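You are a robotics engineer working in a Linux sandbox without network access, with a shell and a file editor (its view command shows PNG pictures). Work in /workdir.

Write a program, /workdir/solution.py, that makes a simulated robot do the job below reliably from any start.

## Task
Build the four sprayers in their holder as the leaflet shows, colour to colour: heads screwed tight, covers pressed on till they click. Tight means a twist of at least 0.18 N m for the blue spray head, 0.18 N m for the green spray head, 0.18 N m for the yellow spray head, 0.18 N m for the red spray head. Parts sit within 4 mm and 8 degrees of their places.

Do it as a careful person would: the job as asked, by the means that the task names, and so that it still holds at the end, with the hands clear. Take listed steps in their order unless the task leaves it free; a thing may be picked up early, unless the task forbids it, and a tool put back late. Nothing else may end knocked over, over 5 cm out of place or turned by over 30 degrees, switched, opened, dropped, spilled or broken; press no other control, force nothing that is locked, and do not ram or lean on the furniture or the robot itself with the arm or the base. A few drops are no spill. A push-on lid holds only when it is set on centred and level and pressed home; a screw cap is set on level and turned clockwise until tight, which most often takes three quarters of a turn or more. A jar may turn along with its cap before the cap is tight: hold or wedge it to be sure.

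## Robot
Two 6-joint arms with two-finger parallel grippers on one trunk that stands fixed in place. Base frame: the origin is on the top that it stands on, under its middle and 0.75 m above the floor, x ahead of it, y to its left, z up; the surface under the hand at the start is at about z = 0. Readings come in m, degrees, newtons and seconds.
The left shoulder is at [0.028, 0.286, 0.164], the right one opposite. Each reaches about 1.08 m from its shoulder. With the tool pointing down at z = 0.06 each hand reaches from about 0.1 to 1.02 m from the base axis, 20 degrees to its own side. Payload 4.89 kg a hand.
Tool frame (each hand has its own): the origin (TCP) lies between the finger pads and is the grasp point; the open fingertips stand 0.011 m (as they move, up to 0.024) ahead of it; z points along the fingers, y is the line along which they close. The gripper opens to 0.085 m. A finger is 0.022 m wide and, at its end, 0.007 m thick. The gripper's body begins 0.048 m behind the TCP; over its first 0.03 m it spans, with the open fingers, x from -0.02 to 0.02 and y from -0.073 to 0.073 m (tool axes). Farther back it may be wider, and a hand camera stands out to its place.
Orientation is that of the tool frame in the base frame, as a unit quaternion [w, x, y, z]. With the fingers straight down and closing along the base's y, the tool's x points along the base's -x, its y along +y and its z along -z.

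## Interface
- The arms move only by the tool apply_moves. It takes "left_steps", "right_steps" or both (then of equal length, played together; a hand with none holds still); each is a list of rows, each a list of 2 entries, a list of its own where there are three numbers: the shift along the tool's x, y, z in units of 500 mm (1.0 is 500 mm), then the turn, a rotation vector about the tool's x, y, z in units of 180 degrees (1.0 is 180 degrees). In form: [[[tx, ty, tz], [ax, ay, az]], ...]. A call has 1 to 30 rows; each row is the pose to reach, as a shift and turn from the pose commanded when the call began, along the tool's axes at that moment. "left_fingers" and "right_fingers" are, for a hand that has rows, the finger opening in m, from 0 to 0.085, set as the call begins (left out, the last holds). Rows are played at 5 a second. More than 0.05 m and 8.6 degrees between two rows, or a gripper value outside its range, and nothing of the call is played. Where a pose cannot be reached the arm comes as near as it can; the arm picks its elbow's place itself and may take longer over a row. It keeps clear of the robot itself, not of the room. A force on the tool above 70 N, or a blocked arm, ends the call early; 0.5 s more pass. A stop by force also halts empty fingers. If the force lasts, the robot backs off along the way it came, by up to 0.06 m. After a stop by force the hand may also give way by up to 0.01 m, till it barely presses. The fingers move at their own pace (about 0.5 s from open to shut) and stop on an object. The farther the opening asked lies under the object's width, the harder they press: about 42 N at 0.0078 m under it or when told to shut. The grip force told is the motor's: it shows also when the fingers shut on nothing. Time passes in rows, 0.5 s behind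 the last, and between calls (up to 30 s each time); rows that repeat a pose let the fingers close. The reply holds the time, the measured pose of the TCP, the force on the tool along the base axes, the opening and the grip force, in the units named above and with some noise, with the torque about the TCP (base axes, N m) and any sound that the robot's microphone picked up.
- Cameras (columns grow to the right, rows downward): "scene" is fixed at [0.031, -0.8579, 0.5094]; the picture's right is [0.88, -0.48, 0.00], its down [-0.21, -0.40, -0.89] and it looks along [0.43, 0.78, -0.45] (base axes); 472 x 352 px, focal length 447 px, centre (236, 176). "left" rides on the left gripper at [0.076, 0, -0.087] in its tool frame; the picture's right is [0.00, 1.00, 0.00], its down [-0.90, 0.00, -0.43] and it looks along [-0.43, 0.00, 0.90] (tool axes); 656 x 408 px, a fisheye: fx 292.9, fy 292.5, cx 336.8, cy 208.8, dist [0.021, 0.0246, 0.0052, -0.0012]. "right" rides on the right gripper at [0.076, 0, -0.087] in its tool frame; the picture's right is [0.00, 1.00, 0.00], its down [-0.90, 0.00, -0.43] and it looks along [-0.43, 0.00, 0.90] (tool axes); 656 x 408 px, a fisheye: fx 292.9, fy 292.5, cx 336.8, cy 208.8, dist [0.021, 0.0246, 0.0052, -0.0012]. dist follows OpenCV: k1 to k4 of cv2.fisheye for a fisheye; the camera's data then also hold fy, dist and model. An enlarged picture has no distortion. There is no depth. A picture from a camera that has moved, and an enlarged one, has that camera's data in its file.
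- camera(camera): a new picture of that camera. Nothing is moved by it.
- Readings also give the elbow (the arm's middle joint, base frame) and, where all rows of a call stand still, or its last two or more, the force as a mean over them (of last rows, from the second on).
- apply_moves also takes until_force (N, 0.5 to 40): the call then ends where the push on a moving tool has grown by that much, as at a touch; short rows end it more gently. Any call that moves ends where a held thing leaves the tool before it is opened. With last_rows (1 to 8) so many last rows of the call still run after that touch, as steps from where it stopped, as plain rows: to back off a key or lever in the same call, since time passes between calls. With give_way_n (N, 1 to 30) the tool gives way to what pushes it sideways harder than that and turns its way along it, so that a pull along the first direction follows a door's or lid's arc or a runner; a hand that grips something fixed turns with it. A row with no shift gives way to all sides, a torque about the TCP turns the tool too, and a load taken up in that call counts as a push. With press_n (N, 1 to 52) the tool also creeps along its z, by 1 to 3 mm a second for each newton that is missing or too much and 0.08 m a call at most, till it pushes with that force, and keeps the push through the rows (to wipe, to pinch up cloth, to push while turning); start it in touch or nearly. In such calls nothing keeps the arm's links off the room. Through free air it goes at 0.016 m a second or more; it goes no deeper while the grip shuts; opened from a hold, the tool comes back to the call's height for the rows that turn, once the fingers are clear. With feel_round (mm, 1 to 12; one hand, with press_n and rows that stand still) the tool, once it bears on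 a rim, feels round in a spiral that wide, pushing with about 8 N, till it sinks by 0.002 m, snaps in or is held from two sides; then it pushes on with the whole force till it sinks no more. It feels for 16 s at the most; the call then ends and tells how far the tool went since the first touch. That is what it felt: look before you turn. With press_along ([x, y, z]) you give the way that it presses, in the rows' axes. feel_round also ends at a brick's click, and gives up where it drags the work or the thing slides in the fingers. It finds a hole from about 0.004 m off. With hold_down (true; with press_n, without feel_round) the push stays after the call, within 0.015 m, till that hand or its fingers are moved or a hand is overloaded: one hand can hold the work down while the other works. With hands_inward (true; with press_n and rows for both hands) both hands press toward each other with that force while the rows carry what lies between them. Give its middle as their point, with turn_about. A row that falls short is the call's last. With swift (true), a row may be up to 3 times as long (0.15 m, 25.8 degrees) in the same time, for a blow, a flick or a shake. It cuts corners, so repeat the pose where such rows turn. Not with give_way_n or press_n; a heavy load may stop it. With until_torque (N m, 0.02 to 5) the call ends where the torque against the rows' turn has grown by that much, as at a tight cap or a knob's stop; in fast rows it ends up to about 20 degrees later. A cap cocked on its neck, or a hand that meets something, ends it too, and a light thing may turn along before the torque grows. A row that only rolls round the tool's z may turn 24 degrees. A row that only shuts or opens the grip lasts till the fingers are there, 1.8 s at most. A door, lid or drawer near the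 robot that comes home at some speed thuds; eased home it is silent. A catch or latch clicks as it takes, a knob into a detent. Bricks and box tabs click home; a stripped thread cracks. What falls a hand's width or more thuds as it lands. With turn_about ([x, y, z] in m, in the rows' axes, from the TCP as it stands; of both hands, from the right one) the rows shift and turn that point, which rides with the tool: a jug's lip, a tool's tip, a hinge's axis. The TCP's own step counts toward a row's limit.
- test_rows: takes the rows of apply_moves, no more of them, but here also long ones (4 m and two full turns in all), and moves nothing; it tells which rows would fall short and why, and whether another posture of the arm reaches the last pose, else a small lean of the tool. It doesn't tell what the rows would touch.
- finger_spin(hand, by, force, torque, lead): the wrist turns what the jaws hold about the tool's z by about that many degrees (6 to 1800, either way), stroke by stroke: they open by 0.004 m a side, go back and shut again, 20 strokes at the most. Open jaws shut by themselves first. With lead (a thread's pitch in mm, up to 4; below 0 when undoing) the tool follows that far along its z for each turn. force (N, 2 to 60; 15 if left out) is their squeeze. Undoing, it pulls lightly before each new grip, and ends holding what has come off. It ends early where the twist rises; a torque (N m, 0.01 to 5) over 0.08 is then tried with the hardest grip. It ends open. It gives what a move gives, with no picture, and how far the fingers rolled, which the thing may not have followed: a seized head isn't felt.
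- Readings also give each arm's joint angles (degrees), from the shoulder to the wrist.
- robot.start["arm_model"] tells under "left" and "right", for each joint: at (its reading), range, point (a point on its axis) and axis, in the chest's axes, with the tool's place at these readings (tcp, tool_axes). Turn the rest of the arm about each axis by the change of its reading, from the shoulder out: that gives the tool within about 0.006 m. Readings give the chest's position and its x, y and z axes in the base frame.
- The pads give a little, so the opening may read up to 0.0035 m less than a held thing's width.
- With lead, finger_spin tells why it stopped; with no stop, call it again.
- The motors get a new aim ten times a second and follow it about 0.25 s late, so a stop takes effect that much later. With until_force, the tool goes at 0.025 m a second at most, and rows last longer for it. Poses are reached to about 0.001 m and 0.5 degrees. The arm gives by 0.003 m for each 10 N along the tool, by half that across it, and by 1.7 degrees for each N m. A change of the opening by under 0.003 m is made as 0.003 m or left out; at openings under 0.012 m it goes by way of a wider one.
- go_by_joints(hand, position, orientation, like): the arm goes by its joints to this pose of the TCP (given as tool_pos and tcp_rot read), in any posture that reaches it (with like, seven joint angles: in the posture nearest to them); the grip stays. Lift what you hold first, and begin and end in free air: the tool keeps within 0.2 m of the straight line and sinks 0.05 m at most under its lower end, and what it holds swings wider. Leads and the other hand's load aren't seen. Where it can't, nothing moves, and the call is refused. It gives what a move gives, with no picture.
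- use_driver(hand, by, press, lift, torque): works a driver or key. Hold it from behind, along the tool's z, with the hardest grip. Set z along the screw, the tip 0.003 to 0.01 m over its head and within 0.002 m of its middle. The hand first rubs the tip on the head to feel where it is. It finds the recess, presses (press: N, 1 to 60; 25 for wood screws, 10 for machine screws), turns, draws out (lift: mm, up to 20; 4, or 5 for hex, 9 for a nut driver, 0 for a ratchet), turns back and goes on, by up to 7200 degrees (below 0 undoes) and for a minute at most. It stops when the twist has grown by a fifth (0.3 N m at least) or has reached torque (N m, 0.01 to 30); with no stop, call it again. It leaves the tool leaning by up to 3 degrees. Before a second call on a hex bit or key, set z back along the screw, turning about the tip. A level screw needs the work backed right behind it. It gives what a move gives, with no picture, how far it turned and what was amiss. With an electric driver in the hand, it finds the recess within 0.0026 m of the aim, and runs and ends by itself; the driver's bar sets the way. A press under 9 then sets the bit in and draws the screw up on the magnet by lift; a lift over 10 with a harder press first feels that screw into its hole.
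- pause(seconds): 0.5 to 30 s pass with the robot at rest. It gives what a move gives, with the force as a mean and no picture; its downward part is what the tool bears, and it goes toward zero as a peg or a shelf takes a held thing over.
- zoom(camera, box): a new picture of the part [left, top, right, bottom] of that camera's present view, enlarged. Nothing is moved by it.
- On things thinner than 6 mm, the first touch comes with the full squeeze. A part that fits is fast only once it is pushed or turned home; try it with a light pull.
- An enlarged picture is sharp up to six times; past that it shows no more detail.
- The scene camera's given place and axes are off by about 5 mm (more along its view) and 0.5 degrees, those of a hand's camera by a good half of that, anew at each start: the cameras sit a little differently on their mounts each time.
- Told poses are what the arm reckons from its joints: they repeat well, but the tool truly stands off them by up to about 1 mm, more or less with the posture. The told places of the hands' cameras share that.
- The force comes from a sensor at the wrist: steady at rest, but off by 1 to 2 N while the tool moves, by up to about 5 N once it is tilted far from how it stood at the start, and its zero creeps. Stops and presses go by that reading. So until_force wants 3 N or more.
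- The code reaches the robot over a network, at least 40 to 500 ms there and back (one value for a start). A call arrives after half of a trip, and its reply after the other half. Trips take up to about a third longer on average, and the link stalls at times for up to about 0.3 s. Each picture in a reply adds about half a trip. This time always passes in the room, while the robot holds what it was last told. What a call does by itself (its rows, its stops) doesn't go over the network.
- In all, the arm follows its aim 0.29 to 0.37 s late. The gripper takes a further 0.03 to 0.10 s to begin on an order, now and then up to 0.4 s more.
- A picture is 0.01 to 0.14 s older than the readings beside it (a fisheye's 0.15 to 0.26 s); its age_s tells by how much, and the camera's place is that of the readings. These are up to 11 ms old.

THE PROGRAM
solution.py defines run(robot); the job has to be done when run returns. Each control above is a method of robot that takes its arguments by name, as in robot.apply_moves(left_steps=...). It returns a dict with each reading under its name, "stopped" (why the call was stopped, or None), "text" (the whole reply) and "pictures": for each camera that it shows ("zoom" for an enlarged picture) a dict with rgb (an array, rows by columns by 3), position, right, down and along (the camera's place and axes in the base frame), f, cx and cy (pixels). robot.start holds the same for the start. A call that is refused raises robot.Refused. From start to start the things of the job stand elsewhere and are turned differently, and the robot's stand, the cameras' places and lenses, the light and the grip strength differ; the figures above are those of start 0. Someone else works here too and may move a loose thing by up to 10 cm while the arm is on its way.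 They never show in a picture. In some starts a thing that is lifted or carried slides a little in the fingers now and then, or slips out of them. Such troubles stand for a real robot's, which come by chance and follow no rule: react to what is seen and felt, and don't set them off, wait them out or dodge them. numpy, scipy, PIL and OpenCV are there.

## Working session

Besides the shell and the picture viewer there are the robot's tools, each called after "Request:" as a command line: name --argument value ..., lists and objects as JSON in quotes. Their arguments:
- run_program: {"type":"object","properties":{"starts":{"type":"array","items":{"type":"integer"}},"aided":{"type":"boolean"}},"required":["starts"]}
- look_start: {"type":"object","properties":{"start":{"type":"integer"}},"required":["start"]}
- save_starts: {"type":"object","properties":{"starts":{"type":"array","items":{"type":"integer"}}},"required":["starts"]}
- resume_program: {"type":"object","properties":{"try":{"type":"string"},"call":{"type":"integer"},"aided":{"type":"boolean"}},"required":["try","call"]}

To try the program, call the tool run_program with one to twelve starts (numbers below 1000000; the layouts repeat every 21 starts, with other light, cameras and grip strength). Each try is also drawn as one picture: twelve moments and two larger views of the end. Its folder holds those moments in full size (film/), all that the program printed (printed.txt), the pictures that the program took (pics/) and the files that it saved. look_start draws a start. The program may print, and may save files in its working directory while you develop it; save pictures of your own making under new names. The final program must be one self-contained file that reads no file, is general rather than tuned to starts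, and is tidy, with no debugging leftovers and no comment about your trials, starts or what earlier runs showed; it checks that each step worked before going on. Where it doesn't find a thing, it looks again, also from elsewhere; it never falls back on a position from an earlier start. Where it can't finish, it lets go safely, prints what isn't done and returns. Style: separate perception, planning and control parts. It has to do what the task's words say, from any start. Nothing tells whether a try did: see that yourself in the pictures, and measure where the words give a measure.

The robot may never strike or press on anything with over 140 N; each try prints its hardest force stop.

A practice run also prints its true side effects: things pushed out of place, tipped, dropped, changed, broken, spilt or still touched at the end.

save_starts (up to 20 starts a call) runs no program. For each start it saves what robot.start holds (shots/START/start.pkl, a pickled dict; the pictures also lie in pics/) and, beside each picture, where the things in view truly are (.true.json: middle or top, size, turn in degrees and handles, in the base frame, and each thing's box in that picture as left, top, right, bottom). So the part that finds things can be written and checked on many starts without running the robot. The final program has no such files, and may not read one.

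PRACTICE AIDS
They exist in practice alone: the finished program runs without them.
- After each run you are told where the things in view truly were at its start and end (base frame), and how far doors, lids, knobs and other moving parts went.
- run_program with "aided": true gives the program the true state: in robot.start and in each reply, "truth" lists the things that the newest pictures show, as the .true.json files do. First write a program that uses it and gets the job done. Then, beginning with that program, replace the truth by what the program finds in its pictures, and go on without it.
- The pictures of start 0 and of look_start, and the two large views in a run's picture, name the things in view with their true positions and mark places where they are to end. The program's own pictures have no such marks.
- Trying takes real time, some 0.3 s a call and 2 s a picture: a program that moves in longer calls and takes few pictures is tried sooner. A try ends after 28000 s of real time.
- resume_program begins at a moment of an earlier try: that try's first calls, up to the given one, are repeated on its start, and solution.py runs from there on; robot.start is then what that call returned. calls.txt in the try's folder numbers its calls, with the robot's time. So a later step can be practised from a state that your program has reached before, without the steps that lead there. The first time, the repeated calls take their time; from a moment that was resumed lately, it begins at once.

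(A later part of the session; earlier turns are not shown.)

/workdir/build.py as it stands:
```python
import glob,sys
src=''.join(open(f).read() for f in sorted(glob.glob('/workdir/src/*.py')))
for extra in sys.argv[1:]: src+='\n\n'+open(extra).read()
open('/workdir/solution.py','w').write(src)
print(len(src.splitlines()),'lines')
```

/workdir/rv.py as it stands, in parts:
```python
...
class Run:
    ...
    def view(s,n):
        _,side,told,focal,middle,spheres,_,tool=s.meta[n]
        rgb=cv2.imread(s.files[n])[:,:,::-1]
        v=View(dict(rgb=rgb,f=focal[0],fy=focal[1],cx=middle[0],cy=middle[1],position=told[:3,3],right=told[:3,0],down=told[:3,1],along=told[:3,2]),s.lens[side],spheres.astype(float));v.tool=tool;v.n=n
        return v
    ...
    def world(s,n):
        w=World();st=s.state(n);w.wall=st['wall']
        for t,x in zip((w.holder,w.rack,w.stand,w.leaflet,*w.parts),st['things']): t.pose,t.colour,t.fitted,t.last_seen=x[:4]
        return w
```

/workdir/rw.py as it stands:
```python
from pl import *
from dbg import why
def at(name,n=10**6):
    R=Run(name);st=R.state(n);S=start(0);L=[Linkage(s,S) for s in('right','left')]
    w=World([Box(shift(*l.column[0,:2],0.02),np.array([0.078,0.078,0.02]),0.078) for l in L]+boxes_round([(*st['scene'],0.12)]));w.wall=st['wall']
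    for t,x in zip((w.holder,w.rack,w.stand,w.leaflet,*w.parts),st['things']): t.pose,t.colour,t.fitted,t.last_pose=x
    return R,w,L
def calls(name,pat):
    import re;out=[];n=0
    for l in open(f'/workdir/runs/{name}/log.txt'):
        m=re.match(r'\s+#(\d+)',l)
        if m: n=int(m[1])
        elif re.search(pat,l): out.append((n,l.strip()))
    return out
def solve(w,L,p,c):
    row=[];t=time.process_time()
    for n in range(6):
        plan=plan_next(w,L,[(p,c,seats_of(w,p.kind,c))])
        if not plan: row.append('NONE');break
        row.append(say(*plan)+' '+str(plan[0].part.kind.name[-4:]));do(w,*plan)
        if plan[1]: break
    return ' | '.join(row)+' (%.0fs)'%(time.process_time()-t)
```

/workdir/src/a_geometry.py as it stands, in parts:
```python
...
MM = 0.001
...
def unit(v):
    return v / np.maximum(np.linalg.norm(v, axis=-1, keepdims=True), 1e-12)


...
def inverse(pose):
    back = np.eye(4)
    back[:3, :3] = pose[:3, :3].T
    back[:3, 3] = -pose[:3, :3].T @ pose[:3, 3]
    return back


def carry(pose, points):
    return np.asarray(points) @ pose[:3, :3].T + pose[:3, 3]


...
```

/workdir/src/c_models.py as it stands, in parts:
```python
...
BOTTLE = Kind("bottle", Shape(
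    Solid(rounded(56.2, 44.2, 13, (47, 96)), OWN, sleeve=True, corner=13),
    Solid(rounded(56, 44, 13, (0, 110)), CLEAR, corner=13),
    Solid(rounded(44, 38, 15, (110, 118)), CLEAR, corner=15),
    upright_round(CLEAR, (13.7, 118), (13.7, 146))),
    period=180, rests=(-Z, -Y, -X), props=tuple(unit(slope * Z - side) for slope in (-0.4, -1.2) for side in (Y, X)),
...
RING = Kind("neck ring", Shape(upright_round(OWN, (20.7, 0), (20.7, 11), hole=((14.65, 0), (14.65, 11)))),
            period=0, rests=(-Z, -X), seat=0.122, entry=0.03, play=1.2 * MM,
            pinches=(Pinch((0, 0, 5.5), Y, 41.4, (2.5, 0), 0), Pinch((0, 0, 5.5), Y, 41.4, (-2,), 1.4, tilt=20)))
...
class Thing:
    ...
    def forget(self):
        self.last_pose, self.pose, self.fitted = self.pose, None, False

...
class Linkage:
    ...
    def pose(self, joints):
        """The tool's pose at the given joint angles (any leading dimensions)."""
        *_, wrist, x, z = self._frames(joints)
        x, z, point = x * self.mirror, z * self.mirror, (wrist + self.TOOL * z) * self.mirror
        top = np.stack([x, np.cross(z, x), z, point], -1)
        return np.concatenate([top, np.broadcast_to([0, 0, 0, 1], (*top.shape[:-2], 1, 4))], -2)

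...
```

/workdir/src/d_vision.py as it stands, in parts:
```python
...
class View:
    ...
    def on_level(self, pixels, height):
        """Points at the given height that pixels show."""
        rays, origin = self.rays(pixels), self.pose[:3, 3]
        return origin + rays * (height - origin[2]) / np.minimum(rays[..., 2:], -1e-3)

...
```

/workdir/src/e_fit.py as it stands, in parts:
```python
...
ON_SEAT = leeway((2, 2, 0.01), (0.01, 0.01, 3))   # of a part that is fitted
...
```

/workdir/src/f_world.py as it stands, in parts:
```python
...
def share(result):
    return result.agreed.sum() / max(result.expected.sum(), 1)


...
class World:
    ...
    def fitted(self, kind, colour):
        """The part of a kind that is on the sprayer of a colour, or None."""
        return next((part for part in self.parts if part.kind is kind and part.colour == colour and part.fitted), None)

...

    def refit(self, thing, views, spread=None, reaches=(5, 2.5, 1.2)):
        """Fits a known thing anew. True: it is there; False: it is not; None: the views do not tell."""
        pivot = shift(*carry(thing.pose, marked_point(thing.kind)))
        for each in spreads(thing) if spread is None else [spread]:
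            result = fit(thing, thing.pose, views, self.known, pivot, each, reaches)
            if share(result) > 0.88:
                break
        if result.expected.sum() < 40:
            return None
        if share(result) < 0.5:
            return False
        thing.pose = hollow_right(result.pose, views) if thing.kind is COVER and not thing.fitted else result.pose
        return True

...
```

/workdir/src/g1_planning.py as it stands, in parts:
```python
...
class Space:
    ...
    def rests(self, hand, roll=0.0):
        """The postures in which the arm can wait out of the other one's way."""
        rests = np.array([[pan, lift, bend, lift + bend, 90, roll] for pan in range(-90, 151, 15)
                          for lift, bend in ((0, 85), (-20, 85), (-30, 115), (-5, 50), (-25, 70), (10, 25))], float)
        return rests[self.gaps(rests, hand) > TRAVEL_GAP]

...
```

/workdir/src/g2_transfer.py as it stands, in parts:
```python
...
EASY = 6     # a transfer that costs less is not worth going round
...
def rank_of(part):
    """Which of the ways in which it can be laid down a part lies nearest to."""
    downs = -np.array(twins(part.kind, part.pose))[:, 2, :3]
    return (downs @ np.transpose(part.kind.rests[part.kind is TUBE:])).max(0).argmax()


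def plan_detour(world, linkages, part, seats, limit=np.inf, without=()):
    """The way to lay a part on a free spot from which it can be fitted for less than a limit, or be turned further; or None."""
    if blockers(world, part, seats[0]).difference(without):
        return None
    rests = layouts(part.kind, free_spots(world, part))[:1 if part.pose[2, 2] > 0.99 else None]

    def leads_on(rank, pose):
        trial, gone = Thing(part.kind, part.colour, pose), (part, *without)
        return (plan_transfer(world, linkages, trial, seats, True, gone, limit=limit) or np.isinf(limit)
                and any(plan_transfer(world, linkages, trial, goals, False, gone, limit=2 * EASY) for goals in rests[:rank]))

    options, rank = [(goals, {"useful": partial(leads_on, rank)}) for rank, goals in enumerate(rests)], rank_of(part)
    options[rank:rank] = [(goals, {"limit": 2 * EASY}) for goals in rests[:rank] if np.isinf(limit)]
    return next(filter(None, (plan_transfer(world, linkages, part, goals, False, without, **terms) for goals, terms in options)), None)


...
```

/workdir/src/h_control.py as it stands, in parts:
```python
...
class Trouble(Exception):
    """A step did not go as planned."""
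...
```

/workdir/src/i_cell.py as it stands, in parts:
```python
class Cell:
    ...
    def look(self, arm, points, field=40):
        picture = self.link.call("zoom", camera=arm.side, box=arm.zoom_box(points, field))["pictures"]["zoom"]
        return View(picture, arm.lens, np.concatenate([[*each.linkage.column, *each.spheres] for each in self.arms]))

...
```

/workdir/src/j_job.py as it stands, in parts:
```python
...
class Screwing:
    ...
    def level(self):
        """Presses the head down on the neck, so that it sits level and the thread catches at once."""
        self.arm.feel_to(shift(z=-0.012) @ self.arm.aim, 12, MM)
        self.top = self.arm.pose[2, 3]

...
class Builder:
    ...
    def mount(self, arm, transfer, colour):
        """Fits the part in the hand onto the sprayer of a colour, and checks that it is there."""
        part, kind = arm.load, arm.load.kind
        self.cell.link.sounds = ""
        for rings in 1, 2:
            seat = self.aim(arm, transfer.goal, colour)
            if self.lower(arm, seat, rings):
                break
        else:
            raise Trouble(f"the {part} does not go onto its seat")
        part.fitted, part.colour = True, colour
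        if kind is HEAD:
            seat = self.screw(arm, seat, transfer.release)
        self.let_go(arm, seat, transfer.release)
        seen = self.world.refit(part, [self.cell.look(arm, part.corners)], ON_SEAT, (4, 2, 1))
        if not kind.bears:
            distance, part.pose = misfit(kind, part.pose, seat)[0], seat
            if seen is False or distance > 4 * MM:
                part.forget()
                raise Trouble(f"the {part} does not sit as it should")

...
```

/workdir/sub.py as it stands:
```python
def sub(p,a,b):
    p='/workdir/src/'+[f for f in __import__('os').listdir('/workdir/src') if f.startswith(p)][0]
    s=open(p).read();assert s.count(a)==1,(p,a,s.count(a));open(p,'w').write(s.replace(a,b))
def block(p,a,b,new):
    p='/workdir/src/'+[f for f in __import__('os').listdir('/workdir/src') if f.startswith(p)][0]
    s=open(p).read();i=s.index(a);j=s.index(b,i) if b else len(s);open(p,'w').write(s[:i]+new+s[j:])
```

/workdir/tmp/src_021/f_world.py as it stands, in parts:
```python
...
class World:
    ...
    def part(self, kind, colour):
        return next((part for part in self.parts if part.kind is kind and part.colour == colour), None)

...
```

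```bash
cd /workdir && cat > t4.py <<'EOF'
from sub import *
sub('f_','''    def refit(self, thing, views, spread=None, reaches=(5, 2.5, 1.2)):
        """Fits a known thing anew. True: it is there; False: it is not; None: the views do not tell."""''','''    def refit(self, thing, views, spread=None, reaches=(5, 2.5, 1.2), least=40):
        """Fits a known thing anew. True: it is there; False: it is not; None: too few points of its outline are in view."""''')
sub('f_','''        if result.expected.sum() < 40:
            return None''','''        if result.expected.sum() < least:
            return None''')
sub('j_','''[self.cell.look(arm, part.corners)], ON_SEAT, (4, 2, 1))''','''[self.cell.look(arm, part.corners)], ON_SEAT, (4, 2, 1), 20)''')
sub('j_','''            if seen is False or distance > 4 * MM:
                part.forget()
                raise Trouble(f"the {part} does not sit as it should")''','''            if not seen or distance > 4 * MM:
                part.forget()
                raise Trouble(f"the {part} does not show on its seat")''')
sub('j_','''        else:
            raise Trouble(f"the {part} does not go onto its seat")''','''        else:
            if kind is RING:
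                self.world.fitted(BOTTLE, colour).forget()
            raise Trouble(f"the {part} does not go onto its seat")''')
EOF
python t4.py; grep -n "def refit\|refit" exp/debug.py | head; grep -B12 -A1 "no longer free" runs/058_start221/log.txt | cut -c1-160;  grep -B12 -A1 "no longer free" runs/057_start218/log.txt | cut -c1-160; cat tmp/sim600.txt | cut -c1-200
```

```text
  #161 t356 l 1 fingers=0.0614 [295.1 -119.7 146.7] yaw -90.1 F [0.5 -1.3 0.4] Tz 0.00 w 61.6 0 q -39   
  #162 t357 l 2  [294.8 -119.8 194.8] yaw -90.1 F [0.6 -1.1 -0.4] Tz 0.00 w 61.6 0 q -39   
  #163 zoom left
     fit yellow neck ring 58/58 moved [0.1 1.0 0.0] [-0.0 0.0 0.7] ERR [-0.4 0.3 -0.3] yaw 0.0 tilt 0.0/0
== advance neck ring ['green', 'blue'] after call 163 cpu 79
-- pick green neck ring [71 -160 5] left cost 2.2 slant 10 w 41 open 61 release 61 to [294.6 -15.0 122.2]
  #164 t366 l 24 fingers=0.0614 [89.4 -135.2 182.2] yaw 53.7 F [-0.2 -0.7 0.5] Tz 0.02 w 61.6 0 q 123   
  #165 zoom left
     fit green neck ring 126/126 moved [-0.5 -0.4 0.0] [0.0 0.0 0.5] ERR [0.1 0.4 -0.5] yaw 0.0 tilt 0.0/0
  #166 t368 l 4  [72.2 -157.7 47.1] yaw 54.2 F [-0.2 -0.7 0.3] Tz 0.01 w 61.6 0 q 127   
  #167 zoom left
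     fit green neck ring 152/152 moved [-0.3 -0.3 -0.0] [-0.0 0.0 0.8] ERR [-0.1 0.1 -0.5] yaw 0.0 tilt 0.0/0
!! TROUBLE the way to the green neck ring is no longer free
  #168 t370 l 6  [72.2 -157.3 224.7] yaw 54.2 F [0.0 -1.0 -0.3] Tz -0.01 w 61.6 0 q 126   
== advance neck ring ['green', 'blue'] after call 168 cpu 82
-- pick green neck ring [70 -161 5] left cost 2.2 slant 10 w 41 open 61 release 61 to [294.6 -15.0 122.2]
  #169 t378 l 22 fingers=0.0614 [54.7 -184.9 185.7] yaw -110.2 F [0.4 0.1 1.0] Tz -0.02 w 61.6 0 q -30   
  #170 t380 l 3 fingers=0.0614 [52.2 -187.5 182.6] yaw -124.9 F [0.5 0.5 0.6] Tz -0.02 w 61.6 0 q -44   
  #171 zoom left
     fit green neck ring 126/126 moved [0.4 0.1 0.0] [0.0 -0.0 0.9] ERR [0.2 0.3 -0.5] yaw 0.0 tilt 0.0/0
  #172 t382 l 4  [68.5 -163.6 47.7] yaw -123.8 F [-0.2 0.0 0.4] Tz -0.01 w 61.6 0 q -45   
  #173 zoom left
     fit green neck ring 152/156 moved [0.1 0.3 -0.0] [0.0 -0.0 -2.6] ERR [0.3 0.6 -0.5] yaw 0.0 tilt 0.0/0
!! TROUBLE the way to the green neck ring is no longer free
  #174 t384 l 6  [68.3 -163.3 224.8] yaw -123.8 F [0.4 0.3 0.0] Tz -0.04 w 61.6 0 q -44   
     fit blue spray head 68/76 moved [1.3 0.9 0.0] [-0.0 0.0 2.0] 
== advance spray head ['green'] after call 432 cpu 62
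-- pick green spray head [183 333 16] right cost 8.8 slant 20 w 78 open 85 release 85 to [444.0 -441.3 20.8]
  #433 t971 l 15  [19.0 56.9 621.5] yaw -75.2 F [0.5 -0.2 0.4] Tz -0.03 w 44.4 0 q -0   
  #434 t976 r 22 fingers=0.085 [516.7 73.8 268.9] yaw 59.7 F [0.6 0.0 -0.7] Tz 0.01 w 85.2 0 q -28   
  #435 t980 r 15 fingers=0.085 [221.1 321.5 170.1] yaw 164.8 F [1.3 0.1 -0.2] Tz 0.06 w 85.2 0 q -104   
     off by [-1.6 -0.9 1.1] 0.2 deg
  #436 zoom right
     fit green spray head 57/60 moved [-1.2 0.3 0.0] [-1.2 -2.1 0.0] 
  #437 t982 r 4  [168.1 337.1 76.5] yaw 164.8 F [0.8 0.5 -0.4] Tz 0.07 w 85.2 0 q -99   
  #438 zoom right
     fit green spray head 48/57 moved [0.4 0.6 0.0] [2.2 -0.2 -2.1] 
!! TROUBLE the way to the green spray head is no longer free
  #439 t984 r 5  [168.0 336.3 219.1] yaw 164.7 F [0.9 0.4 -0.8] Tz 0.04 w 85.2 0 q -99   
```

```bash
cd /workdir && sleep 420; cat tmp/sim600.txt | cut -c1-220
```

```text
== (0, 600, 0.3) drops 5 picks 29 rows 2102 left 0 cpu 55
== (1, 601, 0.3) drops 5 picks 32 rows 2296 left 0 cpu 115
== (2, 602, 0.3) drops 4 picks 28 rows 2093 left 0 cpu 68
== (3, 603, 0.3) drops 6 picks 34 rows 2592 left 0 cpu 157
== (4, 604, 0.3) drops 4 picks 30 rows 2118 left 0 cpu 68
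== (5, 605, 0.3) drops 4 picks 32 rows 2385 left 0 cpu 76
== (6, 606, 0.3) drops 5 picks 31 rows 2359 left 0 cpu 101
== (7, 607, 0.3) drops 8 picks 39 rows 3094 left 0 cpu 92
== (8, 608, 0.3) drops 6 picks 31 rows 2521 left 0 cpu 89
== (9, 609, 0.3) drops 2 picks 24 rows 1753 left 0 cpu 59
```

```bash
cd /workdir && cat src/d_vision.py src/e_fit.py
```

```text
# ======================================================================
# Perception
# ======================================================================

TABLE_TINT = np.array([0.10, 0.02, -0.12])
TONE_RAMPS = {"red": (0.20, 0.40), "green": (0.04, 0.20), "blue": (0.12, 0.30), "yellow": (0.30, 0.60),
              BLACK: (0.45, 0.9), GREY: (0.25, 0.55)}


def log_colour(rgb):
    return np.log(np.asarray(rgb, np.float32) + 12)


def disc(radius):
    return cv2.getStructuringElement(cv2.MORPH_ELLIPSE, (2 * int(radius) + 1,) * 2)


class Lens:
    """What is learnt about one hand camera: its true place on the mount and how it shows the table."""

    def __init__(self):
        self.correction = np.eye(4)
        self.table = None


class View:
    """One picture with its camera."""

    GRAIN = np.float32(0.001)   # strengths are kept as multiples of this, which takes less memory

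    def __init__(self, picture, lens, robot_spheres):
        self.lens = lens
        self.rgb = np.asarray(picture["rgb"], np.uint8)
        self.focal = np.array([picture["f"], picture.get("fy", picture["f"])])
        self.middle = np.array([picture["cx"], picture["cy"]])
        self.distortion = picture["dist"] if picture.get("model") == "fisheye" else None
        self.told = shift(*picture["position"])
        self.told[:3, :3] = Rotation.from_matrix(np.array([picture[k] for k in ("right", "down", "along")]).T).as_matrix()
        self.maps = {}
        self.open = self._uncovered(robot_spheres)

    def _uncovered(self, spheres):
        """The pixels that no part of the robot covers."""
        sight = spheres[:, :3] - self.pose[:3, 3]
        ahead = sight @ self.pose[:3, 2] > spheres[:, 3] + 0.01
        spheres, sight = spheres[ahead], unit(sight[ahead])
        one = unit(np.cross(sight, self.pose[:3, 0]))
        angles = np.linspace(0, 2 * np.pi, 12, endpoint=False)[:, None, None]
        rims = spheres[:, :3] + (1.2 * spheres[:, 3:] + 1.2 * MM) * (np.cos(angles) * one + np.sin(angles) * np.cross(sight, one))
        mask = np.ones(self.rgb.shape[:2], np.uint8)
        for rim in np.swapaxes(self.project(rims), 0, 1):
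            cv2.fillConvexPoly(mask, np.clip(rim, -5000, 5000).astype(np.int32), 0)
        return mask.astype(bool)

    @property
    def pose(self):
        return self.told @ self.lens.correction

    def project(self, points):
        """Pixels at which points of the base frame show."""
        local = carry(inverse(self.pose), points)
        across, depth = local[..., :2], local[..., 2:]
        if self.distortion is None:
            return self.middle + self.focal * across / np.maximum(depth, 1e-4)
        radius = np.maximum(np.linalg.norm(across, axis=-1, keepdims=True), 1e-9)
        theta = np.arctan2(radius, depth)
        bent = theta * np.polyval([*self.distortion[::-1], 1], theta ** 2)
        return self.middle + self.focal * across * bent / radius

    def rays(self, pixels):
        """Directions in the base frame along which pixels look."""
        across = (np.asarray(pixels, float) - self.middle) / self.focal
        depth = np.ones_like(across[..., :1])
        if self.distortion is not None:
            bent = theta = np.maximum(np.linalg.norm(across, axis=-1, keepdims=True), 1e-9)
            for _ in range(6):
                theta = bent / np.polyval([*self.distortion[::-1], 1], theta ** 2)
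            across, depth = across * np.sin(theta) / bent, np.cos(theta)
        return unit(np.concatenate([across, depth], -1)) @ self.pose[:3, :3].T

    def on_level(self, pixels, height):
        """Points at the given height that pixels show."""
        rays, origin = self.rays(pixels), self.pose[:3, 3]
        return origin + rays * (height - origin[2]) / np.minimum(rays[..., 2:], -1e-3)

    def faces(self, point):
        return (point - self.pose[:3, 3]) @ self.pose[:3, 2] > 0.05

    def shows(self, pixels, margin=3):
        size = np.array(self.rgb.shape[1::-1])
        column, row = np.moveaxis(np.clip(pixels, 0, size - 1).astype(int), -1, 0)
        return np.all((pixels >= margin) & (pixels < size - 1 - margin), axis=-1) & self.open[row, column]

    def strength(self, tone):
        """How strongly each pixel has a tone, judged against the table's colour."""
        return self._map(tone) * self.GRAIN

    def _map(self, tone):
        if tone not in self.maps:
            relative = log_colour(cv2.GaussianBlur(self.rgb, (0, 0), 0.6)) - self.lens.table
            r, g, b = np.moveaxis(relative + TABLE_TINT, -1, 0)
            if tone == "red":
                value = r - g - 0.4 * np.maximum(g - b, 0)
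            elif tone == "green":
                value = g - np.maximum(r, b)
            elif tone == "blue":
                value = b - np.maximum(r, g)
            elif tone == "yellow":
                value = np.minimum(r, g) - b - 1.5 * np.maximum(np.abs(r - g - 0.15) - 0.17, 0)
            elif tone == BLACK:
                value = -relative.max(-1)
            elif tone == WHITE:
                value = np.clip(np.min([1.3 + (b - r) / 0.16, 2.5 - (b - r) / 0.15, 2 - np.abs(2 * g - r - b) / 0.2, 1.8 + 2 * g], 0), 0, 1)
            elif tone == STREAK:
                paler, brighter = (cv2.morphologyEx(cv2.GaussianBlur(each, (0, 0), 1), cv2.MORPH_TOPHAT, disc(self.focal[0] / 55))
                                   for each in (b - r, g))
                value = np.minimum(np.maximum(paler / 0.12, brighter / 0.7), 1) * self.strength(WHITE)
            elif tone == PRINT:
                value = cv2.GaussianBlur(cv2.morphologyEx(g, cv2.MORPH_BLACKHAT, np.ones((31, 31))), (0, 0), 2.5)
            else:
                value = np.minimum(b - r + 0.22, 0.3) * 2 - relative[..., 1] * 0.3
            self.maps[tone] = np.rint(value / self.GRAIN).astype(np.int16)
        return self.maps[tone]

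    def sample(self, tone, pixels):
        pixels = pixels.astype(np.float32)
        return cv2.remap(self._map(tone), pixels[..., 0], pixels[..., 1], cv2.INTER_LINEAR, borderMode=cv2.BORDER_REPLICATE) * self.GRAIN

    def mask(self, tone):
        return (membership(tone, self.strength(tone)) > 0.5) & self.open


def patches(mask, least=12, core=None):
    """The middle and the area of each connected patch of a mask that has some pixels in the core."""
    count, labels, stats, middles = cv2.connectedComponentsWithStats(mask.astype(np.uint8))
    areas = stats[:, cv2.CC_STAT_AREA]
    cores = areas if core is None else np.bincount(labels[core], minlength=count)
    return [(middles[k], areas[k]) for k in range(1, count) if areas[k] >= least and cores[k] >= 0.2 * areas[k]]


def membership(tone, strength, lenience=0.0):
    """How surely a strength means a tone, from 0 to 1. With lenience a paler one counts for something too."""
    low, high = TONE_RAMPS[tone]
    low -= lenience * (high - low)
    return np.clip((strength - low) / (high - low), 0, 1)


class Outline:
    """The borders of a tone that a shape at a pose should show in a view.

    A glossy face that is seen at a flat angle mirrors the table instead of showing its colour, so its
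    border may lie anywhere across it: that is the border's slack.
    """

    def __init__(self, view, shape, pose, tone, others=(), most=220):
        self.view, self.tone = view, tone
        eye = carry(inverse(pose), view.pose[:3, 3])
        sight = unit(shape.points - eye)
        one, other = (-np.einsum("ij,ij->i", normal, sight) for normal in (shape.one, shape.other))
        index = np.flatnonzero((one > 0) != (other > 0))
        index = index[view.shows(view.project(carry(pose, shape.points[index])), 5)]
        if len(index) > most:
            run = np.cumsum(shape.lengths[index])
            index = index[np.unique(np.searchsorted(run, np.linspace(0, run[-1], most + 2)[1:-1]))]
        points, own = shape.points[index], shape.owners[index]
        distance = np.linalg.norm(points - eye, axis=1)
        side = unit(np.cross(shape.tangents[index], sight[index]))
        wanted = np.isin(shape.tones, (tone, OWN) if tone in COLOURS else (tone,))
        (depth_a, solid_a), (depth_b, solid_b) = (shape.cast(eye, unit(points + k * MM * side - eye)) for k in (-0.5, 0.5))
        keep = (wanted[solid_a] != wanted[solid_b]) & ((solid_a == own) | (solid_b == own))
        keep &= np.minimum(depth_a, depth_b) > distance - 6 * MM
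        side *= np.where(wanted[solid_a], 1, -1)[:, None]
        inside = points - side * (2.5 * distance / view.focal[0])[:, None]
        keep[keep] = wanted[shape.cast(eye, unit(inside[keep] - eye))[1]]
        for thing in others:
            relative = inverse(thing.pose) @ pose
            for offset in (-MM, MM):
                keep[keep] = ~thing.kind.shape.blocks(carry(relative, eye), carry(relative, (points + offset * side)[keep]))
        index = index[keep]
        self.points, self.tangents, self.outward = points[keep], shape.tangents[index], side[keep]
        shown = np.maximum(one, other)[index]
        width = np.linalg.norm(np.where((one > 0)[:, None], shape.one, shape.other)[index], axis=1)
        self.slack = shown * (shape.glossy[own[keep]] & (shown > MM) & (shown < 0.6 * width))

    def match(self, pose, reach):
        """Looks across each border, up to reach, for the step in the picture. Sets found, target and normal."""
        view = self.view
        pixels = view.project(carry(pose, self.points))
        along = unit(view.project(carry(pose, self.points + 0.1 * MM * self.tangents)) - pixels)
        outward = view.project(carry(pose, self.points + 0.1 * MM * self.outward)) - pixels
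        self.normal = along[:, ::-1] * [1, -1]
        rate = np.einsum("ij,ij->i", self.normal, outward) / (0.1 * MM)
        self.normal *= np.where(rate < 0, -1, 1)[:, None]
        self.scale = np.maximum(np.abs(rate), 1.0)
        self.found, self.target = np.zeros(len(pixels), bool), pixels
        if not len(pixels):
            return self
        span = int(np.clip((reach + self.slack.max() / 2) * np.median(self.scale), 3, 90))
        pixels = pixels - self.normal * (self.slack * self.scale / 2)[:, None]
        offsets = np.arange(-span - 4, span + 5)
        line = pixels[:, None] + offsets[:, None] * self.normal[:, None]
        profile = sum(view.sample(self.tone, line + k * along[:, None]) for k in (-1, 0, 1)) / 3
        member = membership(self.tone, profile, lenience=0.6 * (self.tone in COLOURS))
        count = 2 * span + 1
        step = sum(member[:, 4 - k:4 - k + count] - member[:, 4 + k:4 + k + count] for k in (1, 2, 3)) / 3
        best = (step * (1 - 0.5 * np.abs(offsets[4:-4]) / span)).argmax(1)
        rows = np.arange(len(best))
        window = profile[rows[:, None], best[:, None] + np.arange(9)]
        inner, outer = window[:, :3].max(1, keepdims=True), window[:, 7:].mean(1, keepdims=True)
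        inner = np.minimum(inner, outer + 0.9)
        share = np.clip((window - outer) / np.maximum(inner - outer, 1e-3), 0, 1)
        share[:, :2] = 1
        place = offsets[best] + np.clip(2 * share - 0.5, 0, 1).sum(1) - 0.5
        self.target = pixels + place[:, None] * self.normal
        self.found = (step[rows, best] > 0.3) & view.shows(self.target)
        return self

    def errors(self, pose):
        """How far each matched step lies outside its border (or inside its slack), in m."""
        pixels = self.view.project(carry(pose, self.points))
        errors = np.einsum("ij,ij->i", self.normal, self.target - pixels) / self.scale
        return errors - np.clip(errors, -self.slack, 0)

    def slopes(self, pose):
        """How the borders move outward with a step of the pose (see nudged)."""
        pixels = self.view.project(carry(pose, self.points))
        moved = self.view.project(carry(pose, self.points + 1e-5 * np.eye(3)[:, None])) - pixels
        linear = np.einsum("kij,ij->ik", moved, self.normal) / (1e-5 * self.scale[:, None])
        return np.c_[linear, np.cross(self.points, linear)]


def tukey(errors, width):
    return np.clip(1 - (errors / width) ** 2, 0, 1) ** 2


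def in_line(thing, pose, view, others):
    """The other things that may stand between a view's camera and a thing at a pose."""
    shape, eye = thing.kind.shape, view.pose[:3, 3]
    sight = unit(carry(pose, shape.centre) - eye)
    return [other for other in others if other is not thing and other.pose is not None
            and np.linalg.norm(np.cross(other.centre - eye, sight)) < other.kind.shape.radius + shape.radius]


def outlines_of(thing, pose, views, others, reach):
    """The thing's outlines at a pose, matched to the pictures."""
    outlines = [Outline(view, thing.kind.shape, pose, tone, in_line(thing, pose, view, others)).match(pose, reach)
                for view in views for tone in thing.tones]
    return [outline for outline in outlines if len(outline.points)]


def evidence(outline, pose, reach):
    """Slopes and errors of an outline's matches, scaled by how far they can be trusted."""
    errors = outline.errors(pose)
    noise = 0.15 * MM + 0.5 / outline.scale
    weights = (outline.found & (errors != 0)) * tukey(errors, reach + 2 * noise) * min(1, 40 / len(errors))
    trust = np.sqrt(weights) / noise
    return outline.slopes(pose) * trust[:, None], errors * trust


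def agreement(outline, pose):
    """How many points of an outline the picture bears out."""
    return int((outline.found & (np.abs(outline.errors(pose)) < 0.7 * MM + 1 / outline.scale)).sum())


def leeway(shifts, turns):
    """How far a fit may be expected to move a pose: shifts in mm and turns in degrees."""
    return np.r_[np.multiply(shifts, MM), np.radians(turns)]


ON_SEAT = leeway((2, 2, 0.01), (0.01, 0.01, 3))   # of a part that is fitted

Fit = namedtuple("Fit", "pose agreed expected")


def fit(thing, pose, views, others, pivot, spread, reaches):
    """Fits a thing's outline to the pictures by moving it, within the spread, in the axes of the pivot."""
    first, moved, outlines = pose, np.zeros(6), []
    for reach in np.multiply(reaches, MM):
        outlines = outlines_of(thing, pose, views, others, reach)
        for narrowing in (1.5, 0.8, 0.5) if outlines else ():
            slopes, errors = map(np.concatenate, zip(*(evidence(o, pose, narrowing * reach) for o in outlines)))
            slopes = slopes @ adjoint(inverse(pose) @ nudged(pivot, moved))
            moved += np.linalg.solve(slopes.T @ slopes + np.diag(spread ** -2), slopes.T @ errors - moved / spread ** 2)
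            pose = nudged(pivot, moved) @ inverse(pivot) @ first
    agreed, expected = np.zeros((2, len(views)), int)
    for outline in outlines:
        agreed[views.index(outline.view)] += agreement(outline, pose)
        expected[views.index(outline.view)] += len(outline.points)
    return Fit(pose, agreed, expected)


def table_colour(views):
    """The usual colour of the middle of the table in some views of one camera."""
    grid = np.stack(np.meshgrid(np.linspace(0.1, 0.42, 30), np.linspace(-0.4, 0.4, 60), 0), -1).reshape(-1, 3)
    samples = []
    for view in views:
        pixels = view.project(grid)
        column, row = pixels[view.shows(pixels)].astype(int).T
        samples.append(log_colour(view.rgb[row, column]))
    samples = np.concatenate(samples)
    return np.median(samples[samples[:, 1] > np.percentile(samples[:, 1], 40)], axis=0)


def spot_holder(views):
    """A rough pose of the holder from patches that lie as its colour strips do, or None."""
    guesses = []
    for view in views:
        marks = [(k, view.on_level(middle, 0.039)) for k, colour in enumerate(COLOURS)
                 for middle, _ in patches(view.mask(colour), 100)]
        for (i, a), (j, b) in itertools.combinations(marks, 2):
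            if i < j and abs(np.linalg.norm(b - a) - (j - i) * POCKET_PITCH) < 6 * MM:
                pose = shift(*a) @ turn(Z, np.degrees(np.arctan2(*(b - a)[1::-1])))
                guesses.append(pose @ shift(*-STRIPS.shape.solids[i].centre))
    ends = np.array([carry(pose, [0.2 * X, -0.2 * X]) for pose in guesses])
    votes = [(np.linalg.norm(ends - pair, axis=2).max(1) < 0.015).sum() for pair in ends]
    return guesses[np.argmax(votes)] if max(votes, default=0) >= 5 else None


def calibrate(lens, views, pose):
    """Finds how a camera truly sits on its hand, together with the holder's pose, from the colour strips.

    In each view the arm may also stand a little off its told pose. Returns the holder's pose and how
    much of the strips' outlines the pictures bear out.
    """
    spread = np.r_[leeway((4, 4, 4), (0.6, 0.6, 0.6)), leeway((50, 50, 0.01), (0.001, 0.001, 10)),
                   np.tile(leeway((0.6, 0.6, 0.6), (0.08, 0.08, 0.08)), len(views))]
    moved, lens.correction, told = np.zeros(len(spread)), np.eye(4), [view.told for view in views]
    for reach in np.array([9, 6, 3, 1.5, 1.5]) * MM:
        outlines = outlines_of(Thing(STRIPS), pose, views, (), reach)
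        for narrowing in (1.5, 0.8, 0.5) if outlines else ():
            rows, errors = [], []
            for outline in outlines:
                slopes, error = evidence(outline, pose, narrowing * reach)
                camera = -slopes @ adjoint(inverse(pose) @ outline.view.pose)
                rows.append(np.c_[camera, slopes, np.kron([view is outline.view for view in views], camera)])
                errors.append(error)
            rows, errors = np.concatenate(rows), np.concatenate(errors)
            step = np.linalg.solve(rows.T @ rows + np.diag(spread ** -2), rows.T @ errors - moved / spread ** 2)
            moved += step
            lens.correction, pose = nudged(lens.correction, step[:6]), nudged(pose, step[6:12])
            for view, place, offset in zip(views, told, moved[12:].reshape(-1, 6)):
                view.told = nudged(place, offset)
    return pose, sum(agreement(outline, pose) for outline in outlines) / max(sum(len(outline.points) for outline in outlines), 1)
```

```bash
cd /workdir && cat > t4.py <<'EOF'
from sub import *
sub('d_','''        self.distortion = picture["dist"] if picture.get("model") == "fisheye" else None
''','')
block('d_','''        local = carry(inverse(self.pose), points)
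        across, depth''','''    def on_level(''','''        local = carry(inverse(self.pose), points)
        return self.middle + self.focal * local[..., :2] / np.maximum(local[..., 2:], 1e-4)

    def rays(self, pixels):
        """Directions in the base frame along which pixels look."""
        across = (np.asarray(pixels, float) - self.middle) / self.focal
        return unit(np.concatenate([across, np.ones_like(across[..., :1])], -1)) @ self.pose[:3, :3].T

''')
sub('d_','"""One picture with its camera."""','"""One enlarged picture, which has no distortion, with its camera."""')
sub('d_','''        share = np.clip((window - outer) / np.maximum(inner - outer, 1e-3), 0, 1)
        share[:, :2] = 1
        place = offsets[best] + np.clip(2 * share - 0.5, 0, 1).sum(1) - 0.5''','''        level = np.clip((window - outer) / np.maximum(inner - outer, 1e-3), 0, 1)
        level[:, :2] = 1
        place = offsets[best] + np.clip(2 * level - 0.5, 0, 1).sum(1) - 0.5''')
s=open('src/e_fit.py').read()
a,b=s.index('def spot_holder'),s.index('def calibrate')
s=s[:a]+s[a:b].replace('guesses','poses')+s[b:];open('src/e_fit.py','w').write(s)
sub('g2','''    options, rank = [(goals, {"useful": partial(leads_on, rank)}) for rank, goals in enumerate(rests)], rank_of(part)
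    options[rank:rank] = [(goals, {"limit": 2 * EASY}) for goals in rests[:rank] if np.isinf(limit)]
''','''    options, now = [(goals, {"useful": partial(leads_on, rank)}) for rank, goals in enumerate(rests)], rank_of(part)
    options[now:now] = [(goals, {"limit": 2 * EASY}) for goals in rests[:now] if np.isinf(limit)]   # any handier lie is a gain
''')
EOF
python t4.py; grep -l "caught late" runs/0[4-5]*/printed.txt; cat tmp/sim600.txt | tail -n +11 | cut -c1-220; cat src/a_geometry.py | sed -n 30,110p; cat src/b_shapes.py
```

```text
== (10, 610, 0.3) drops 5 picks 28 rows 2135 left 0 cpu 64
def shift(x=0.0, y=0.0, z=0.0):
    pose = np.eye(4)
    pose[:3, 3] = x, y, z
    return pose


def turn(axis, degrees):
    pose = np.eye(4)
    pose[:3, :3] = Rotation.from_rotvec(np.asarray(axis, float) * degrees, degrees=True).as_matrix()
    return pose


def inverse(pose):
    back = np.eye(4)
    back[:3, :3] = pose[:3, :3].T
    back[:3, 3] = -pose[:3, :3].T @ pose[:3, 3]
    return back


def carry(pose, points):
    return np.asarray(points) @ pose[:3, :3].T + pose[:3, 3]


def rotation_vector(pose):
    return Rotation.from_matrix(pose[:3, :3]).as_rotvec(degrees=True)


def squared(pose):
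    """A pose without the rounding errors that have gathered in its axes."""
    return shift(*pose[:3, 3]) @ turn(rotation_vector(pose), 1)


def angle_between(a, b):
    return float(np.degrees(np.arccos(np.clip(unit(a) @ unit(b), -1, 1))))


def heading(pose):
    return float(np.degrees(np.arctan2(pose[1, 0], pose[0, 0])))


def wrapped(degrees, period=360):
    return (degrees + period / 2) % period - period / 2


def nudged(pose, step):
    """The pose after a shift (step[:3]) and a turn in radians (step[3:]) in its own axes."""
    return pose @ shift(*step[:3]) @ turn(step[3:], np.degrees(1))


def adjoint(pose):
    """Turns a small step (see nudged) of a frame at this pose into the same step of the outer frame."""
    rotation = pose[:3, :3]
    return np.block([[rotation, np.cross(pose[:3, 3], rotation.T).T], [np.zeros((3, 3)), rotation]])


def pointing_down(x, y, z, yaw=0.0):
    """A tool pose with the fingers straight down and the camera looking toward the given heading."""
    return shift(x, y, z) @ turn(Z, yaw) @ np.diag([-1.0, 1, -1, 1])


def between(a, b, share):
    """The pose a share of the way along the straight move from a to b."""
    step = inverse(a) @ b
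    return a @ shift(*step[:3, 3] * share) @ turn(rotation_vector(step), share)


def separation(a, b):
    """Distance and angle between two poses."""
    step = inverse(a) @ b
    return float(np.linalg.norm(step[:3, 3])), float(np.linalg.norm(rotation_vector(step)))


def straight(a, b, step, swing=8.0):
    """Poses along the straight move from a to b, at most step and swing apart, without a."""
    distance, angle = separation(a, b)
    count = int(max(distance / step, angle / swing)) + 1
    return [between(a, b, (k + 1) / count) for k in range(count)]


# ======================================================================
# Models
# ======================================================================

COLOURS = ("blue", "green", "yellow", "red")
OWN, WHITE, BLACK, GREY, CLEAR, PRINT, STREAK = "own colour", "white", "black", "grey", "clear", "print", "pale streak"


def slab(x, y, z, bevel=0.0):
    """Corner points of a box with the given extents in mm and bevelled edges."""
    low, high = np.array([x, y, z], float).T
    signs = np.array(list(itertools.product((-1, 1), repeat=3)))
    inner = (low + high) / 2 + signs * ((high - low) / 2 - bevel)
    return np.concatenate([inner + signs * axis * bevel for axis in (X, Y, Z)]) * MM


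def spindle(*profile, at=(0, 0), sides=32):
    """Points of a round body from (radius, height) pairs in mm."""
    a = np.linspace(0, 2 * np.pi, sides, endpoint=False)
    return np.concatenate([np.c_[at[0] + r * np.cos(a), at[1] + r * np.sin(a), np.full(sides, z)]
                           for r, z in profile]) * MM


def rounded(length, width, radius, z):
    """Points of an upright prism with rounded corners, in mm."""
    a = np.radians([90 * k + step for k in range(4) for step in np.linspace(0, 90, 6)])
    centres = np.repeat([[1, 1], [-1, 1], [-1, -1], [1, -1]], 6, axis=0) * [length / 2 - radius, width / 2 - radius]
    outline = centres + radius * np.c_[np.cos(a), np.sin(a)]
    return np.concatenate([np.c_[outline, np.full(len(a), height)] for height in z]) * MM


class Hull:
    """The planes and edges of the convex hull of some points.

    An edge has its two ends and the normals of its two faces, each as long as that face is wide.
    """

    def __init__(self, points):
        hull = ConvexHull(points)
        self.corners = points[hull.vertices]
        self.planes = np.unique(hull.equations.round(6), axis=0)
        edges = [(*np.delete(hull.simplices[face], k), face, other)
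                 for face, others in enumerate(hull.neighbors) for k, other in enumerate(others)
                 if face < other and hull.equations[face, :3] @ hull.equations[other, :3] < 0.99999]
        start, end, face, other = np.array(edges).T
        offsets, normals = self.corners - points[start, None], []
        for normal in hull.equations[face, :3], hull.equations[other, :3]:
            on_face = np.abs(np.einsum("ecj,ej->ec", offsets, normal)) < 1e-6
            across = np.einsum("ecj,ej->ec", offsets, np.cross(normal, unit(points[end] - points[start])))
            normals.append(normal * (np.abs(across) * on_face).max(1, keepdims=True))
        self.edges = points[start], points[end], *normals

    def span(self, origin, rays):
        """Where rays enter and leave the hull, and the plane through which they enter."""
        rate = rays @ self.planes[:, :3].T
        rate[np.abs(rate) < 1e-12] = 1e-12
        reach = -(self.planes[:, :3] @ origin + self.planes[:, 3]) / rate
        entries = np.where(rate < 0, reach, -np.inf)
        return entries.max(1), np.where(rate > 0, reach, np.inf).min(1), entries.argmax(1)


class Solid:
    """A convex body of one tone. It may have a convex hole, or be a sleeve without top and bottom."""

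    def __init__(self, points, tone, hole=None, sleeve=False, corner=0.0):
        self.hull, self.tone, self.sleeve = Hull(points), tone, sleeve
        self.hole = None if hole is None else Hull(hole)
        low, high = points.min(0), points.max(0)
        self.centre, self.half = (low + high) / 2, (high - low) / 2
        self.corner = min(corner * MM, *self.half[:2])

    def edges(self):
        start, end, one, other = self.hull.edges
        if self.sleeve:
            one, other = (np.where(np.abs(unit(n)[:, 2:]) > 0.9, 0, n) for n in (one, other))
        if self.hole is None:
            return start, end, one, other
        a, b, *normals = self.hole.edges
        rim = (np.abs(a[:, 2] - b[:, 2]) < 1e-6) & (np.abs(a[:, 2] - self.centre[2]) > self.half[2] - 1e-5)
        normals = [np.where(np.abs(unit(n)[:, 2:]) > 0.9, n, -n) for n in normals]
        return tuple(np.concatenate([outer, inner[rim]]) for outer, inner in zip((start, end, one, other), (a, b, *normals)))

    def depth(self, origin, rays):
        enter, leave, plane = self.hull.span(origin, rays)
        if self.hole is not None:
            hole_in, hole_out, _ = self.hole.span(origin, rays)
            enter = np.where((hole_in < enter + 1e-5) & (enter < hole_out), hole_out + 1e-5, enter)
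        hit = (enter < leave) & (enter > 0)
        if self.sleeve:
            hit &= np.abs(self.hull.planes[plane, 2]) < 0.9
        return np.where(hit, enter, np.inf)


class Shape:
    """A thing made of solids, with sample points along all its edges."""

    def __init__(self, *solids, spacing=1.5 * MM):
        self.solids = solids
        self.opaque = [solid for solid in solids if solid.tone != CLEAR]
        self.corners = np.concatenate([solid.hull.corners for solid in solids])
        self.centre = (self.corners.min(0) + self.corners.max(0)) / 2
        self.radius = np.linalg.norm(self.corners - self.centre, axis=1).max()
        self.tones = np.array([solid.tone for solid in self.opaque] + [""])
        self.glossy = np.array([solid.tone == OWN and not solid.sleeve for solid in self.opaque])
        samples = []
        for index, solid in enumerate(self.opaque):
            start, end, one, other = solid.edges()
            length = np.linalg.norm(end - start, axis=1)
            count = np.maximum(1, np.round(length / spacing)).astype(int)
            edge = np.repeat(np.arange(len(count)), count)
            share = np.concatenate([(np.arange(n) + 0.5) / n for n in count])[:, None]
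            samples.append((start[edge] + share * (end - start)[edge], unit(end - start)[edge], one[edge],
                            other[edge], (length / count)[edge], np.full(len(edge), index)))
        self.points, self.tangents, self.one, self.other, self.lengths, self.owners = map(np.concatenate, zip(*samples))

    def blocks(self, origin, points):
        """Which of some points lie behind the shape or within it."""
        distance = np.linalg.norm(points - origin, axis=1)
        rays = (points - origin) / distance[:, None]
        hidden = np.linalg.norm(np.cross(self.centre - origin, rays), axis=1) < self.radius
        if hidden.any():
            hidden[hidden] = np.min([solid.depth(origin, rays[hidden]) for solid in self.solids], axis=0) < distance[hidden] + MM
        return hidden

    def cast(self, origin, rays):
        """Depth of the first hit along each ray and the index of the solid that is hit (-1 for none)."""
        depths = np.array([solid.depth(origin, rays) for solid in self.opaque])
        depth = depths.min(0)
        return depth, np.where(np.isfinite(depth), depths.argmin(0), -1)
```

```bash
cd /workdir && cat tmp/sim600.txt | tail -30; pgrep -af sim.py; ls src; wc -l src/*.py
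```

```text
== (0, 600, 0.3) drops 5 picks 29 rows 2102 left 0 cpu 55
== (1, 601, 0.3) drops 5 picks 32 rows 2296 left 0 cpu 115
== (2, 602, 0.3) drops 4 picks 28 rows 2093 left 0 cpu 68
== (3, 603, 0.3) drops 6 picks 34 rows 2592 left 0 cpu 157
== (4, 604, 0.3) drops 4 picks 30 rows 2118 left 0 cpu 68
== (5, 605, 0.3) drops 4 picks 32 rows 2385 left 0 cpu 76
== (6, 606, 0.3) drops 5 picks 31 rows 2359 left 0 cpu 101
== (7, 607, 0.3) drops 8 picks 39 rows 3094 left 0 cpu 92
== (8, 608, 0.3) drops 6 picks 31 rows 2521 left 0 cpu 89
== (9, 609, 0.3) drops 2 picks 24 rows 1753 left 0 cpu 59
== (10, 610, 0.3) drops 5 picks 28 rows 2135 left 0 cpu 64
== (11, 611, 0.3) drops 6 picks 30 rows 2166 left 0 cpu 66
a_geometry.py
b_shapes.py
c_models.py
d_vision.py
e_fit.py
f_world.py
g1_planning.py
g2_transfer.py
h_control.py
i_cell.py
j_job.py
   106 src/a_geometry.py
   131 src/b_shapes.py
   251 src/c_models.py
   222 src/d_vision.py
   110 src/e_fit.py
   445 src/f_world.py
   297 src/g1_planning.py
   316 src/g2_transfer.py
   166 src/h_control.py
   172 src/i_cell.py
   385 src/j_job.py
  2601 total
```

```bash
cd /workdir && python build.py && python unused.py; OMP_NUM_THREADS=1 python -c "import solution; print('ok')"; wc solution.py
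```

```text
2601 lines
140 20
ok
  2601  16896 136237 solution.py
```

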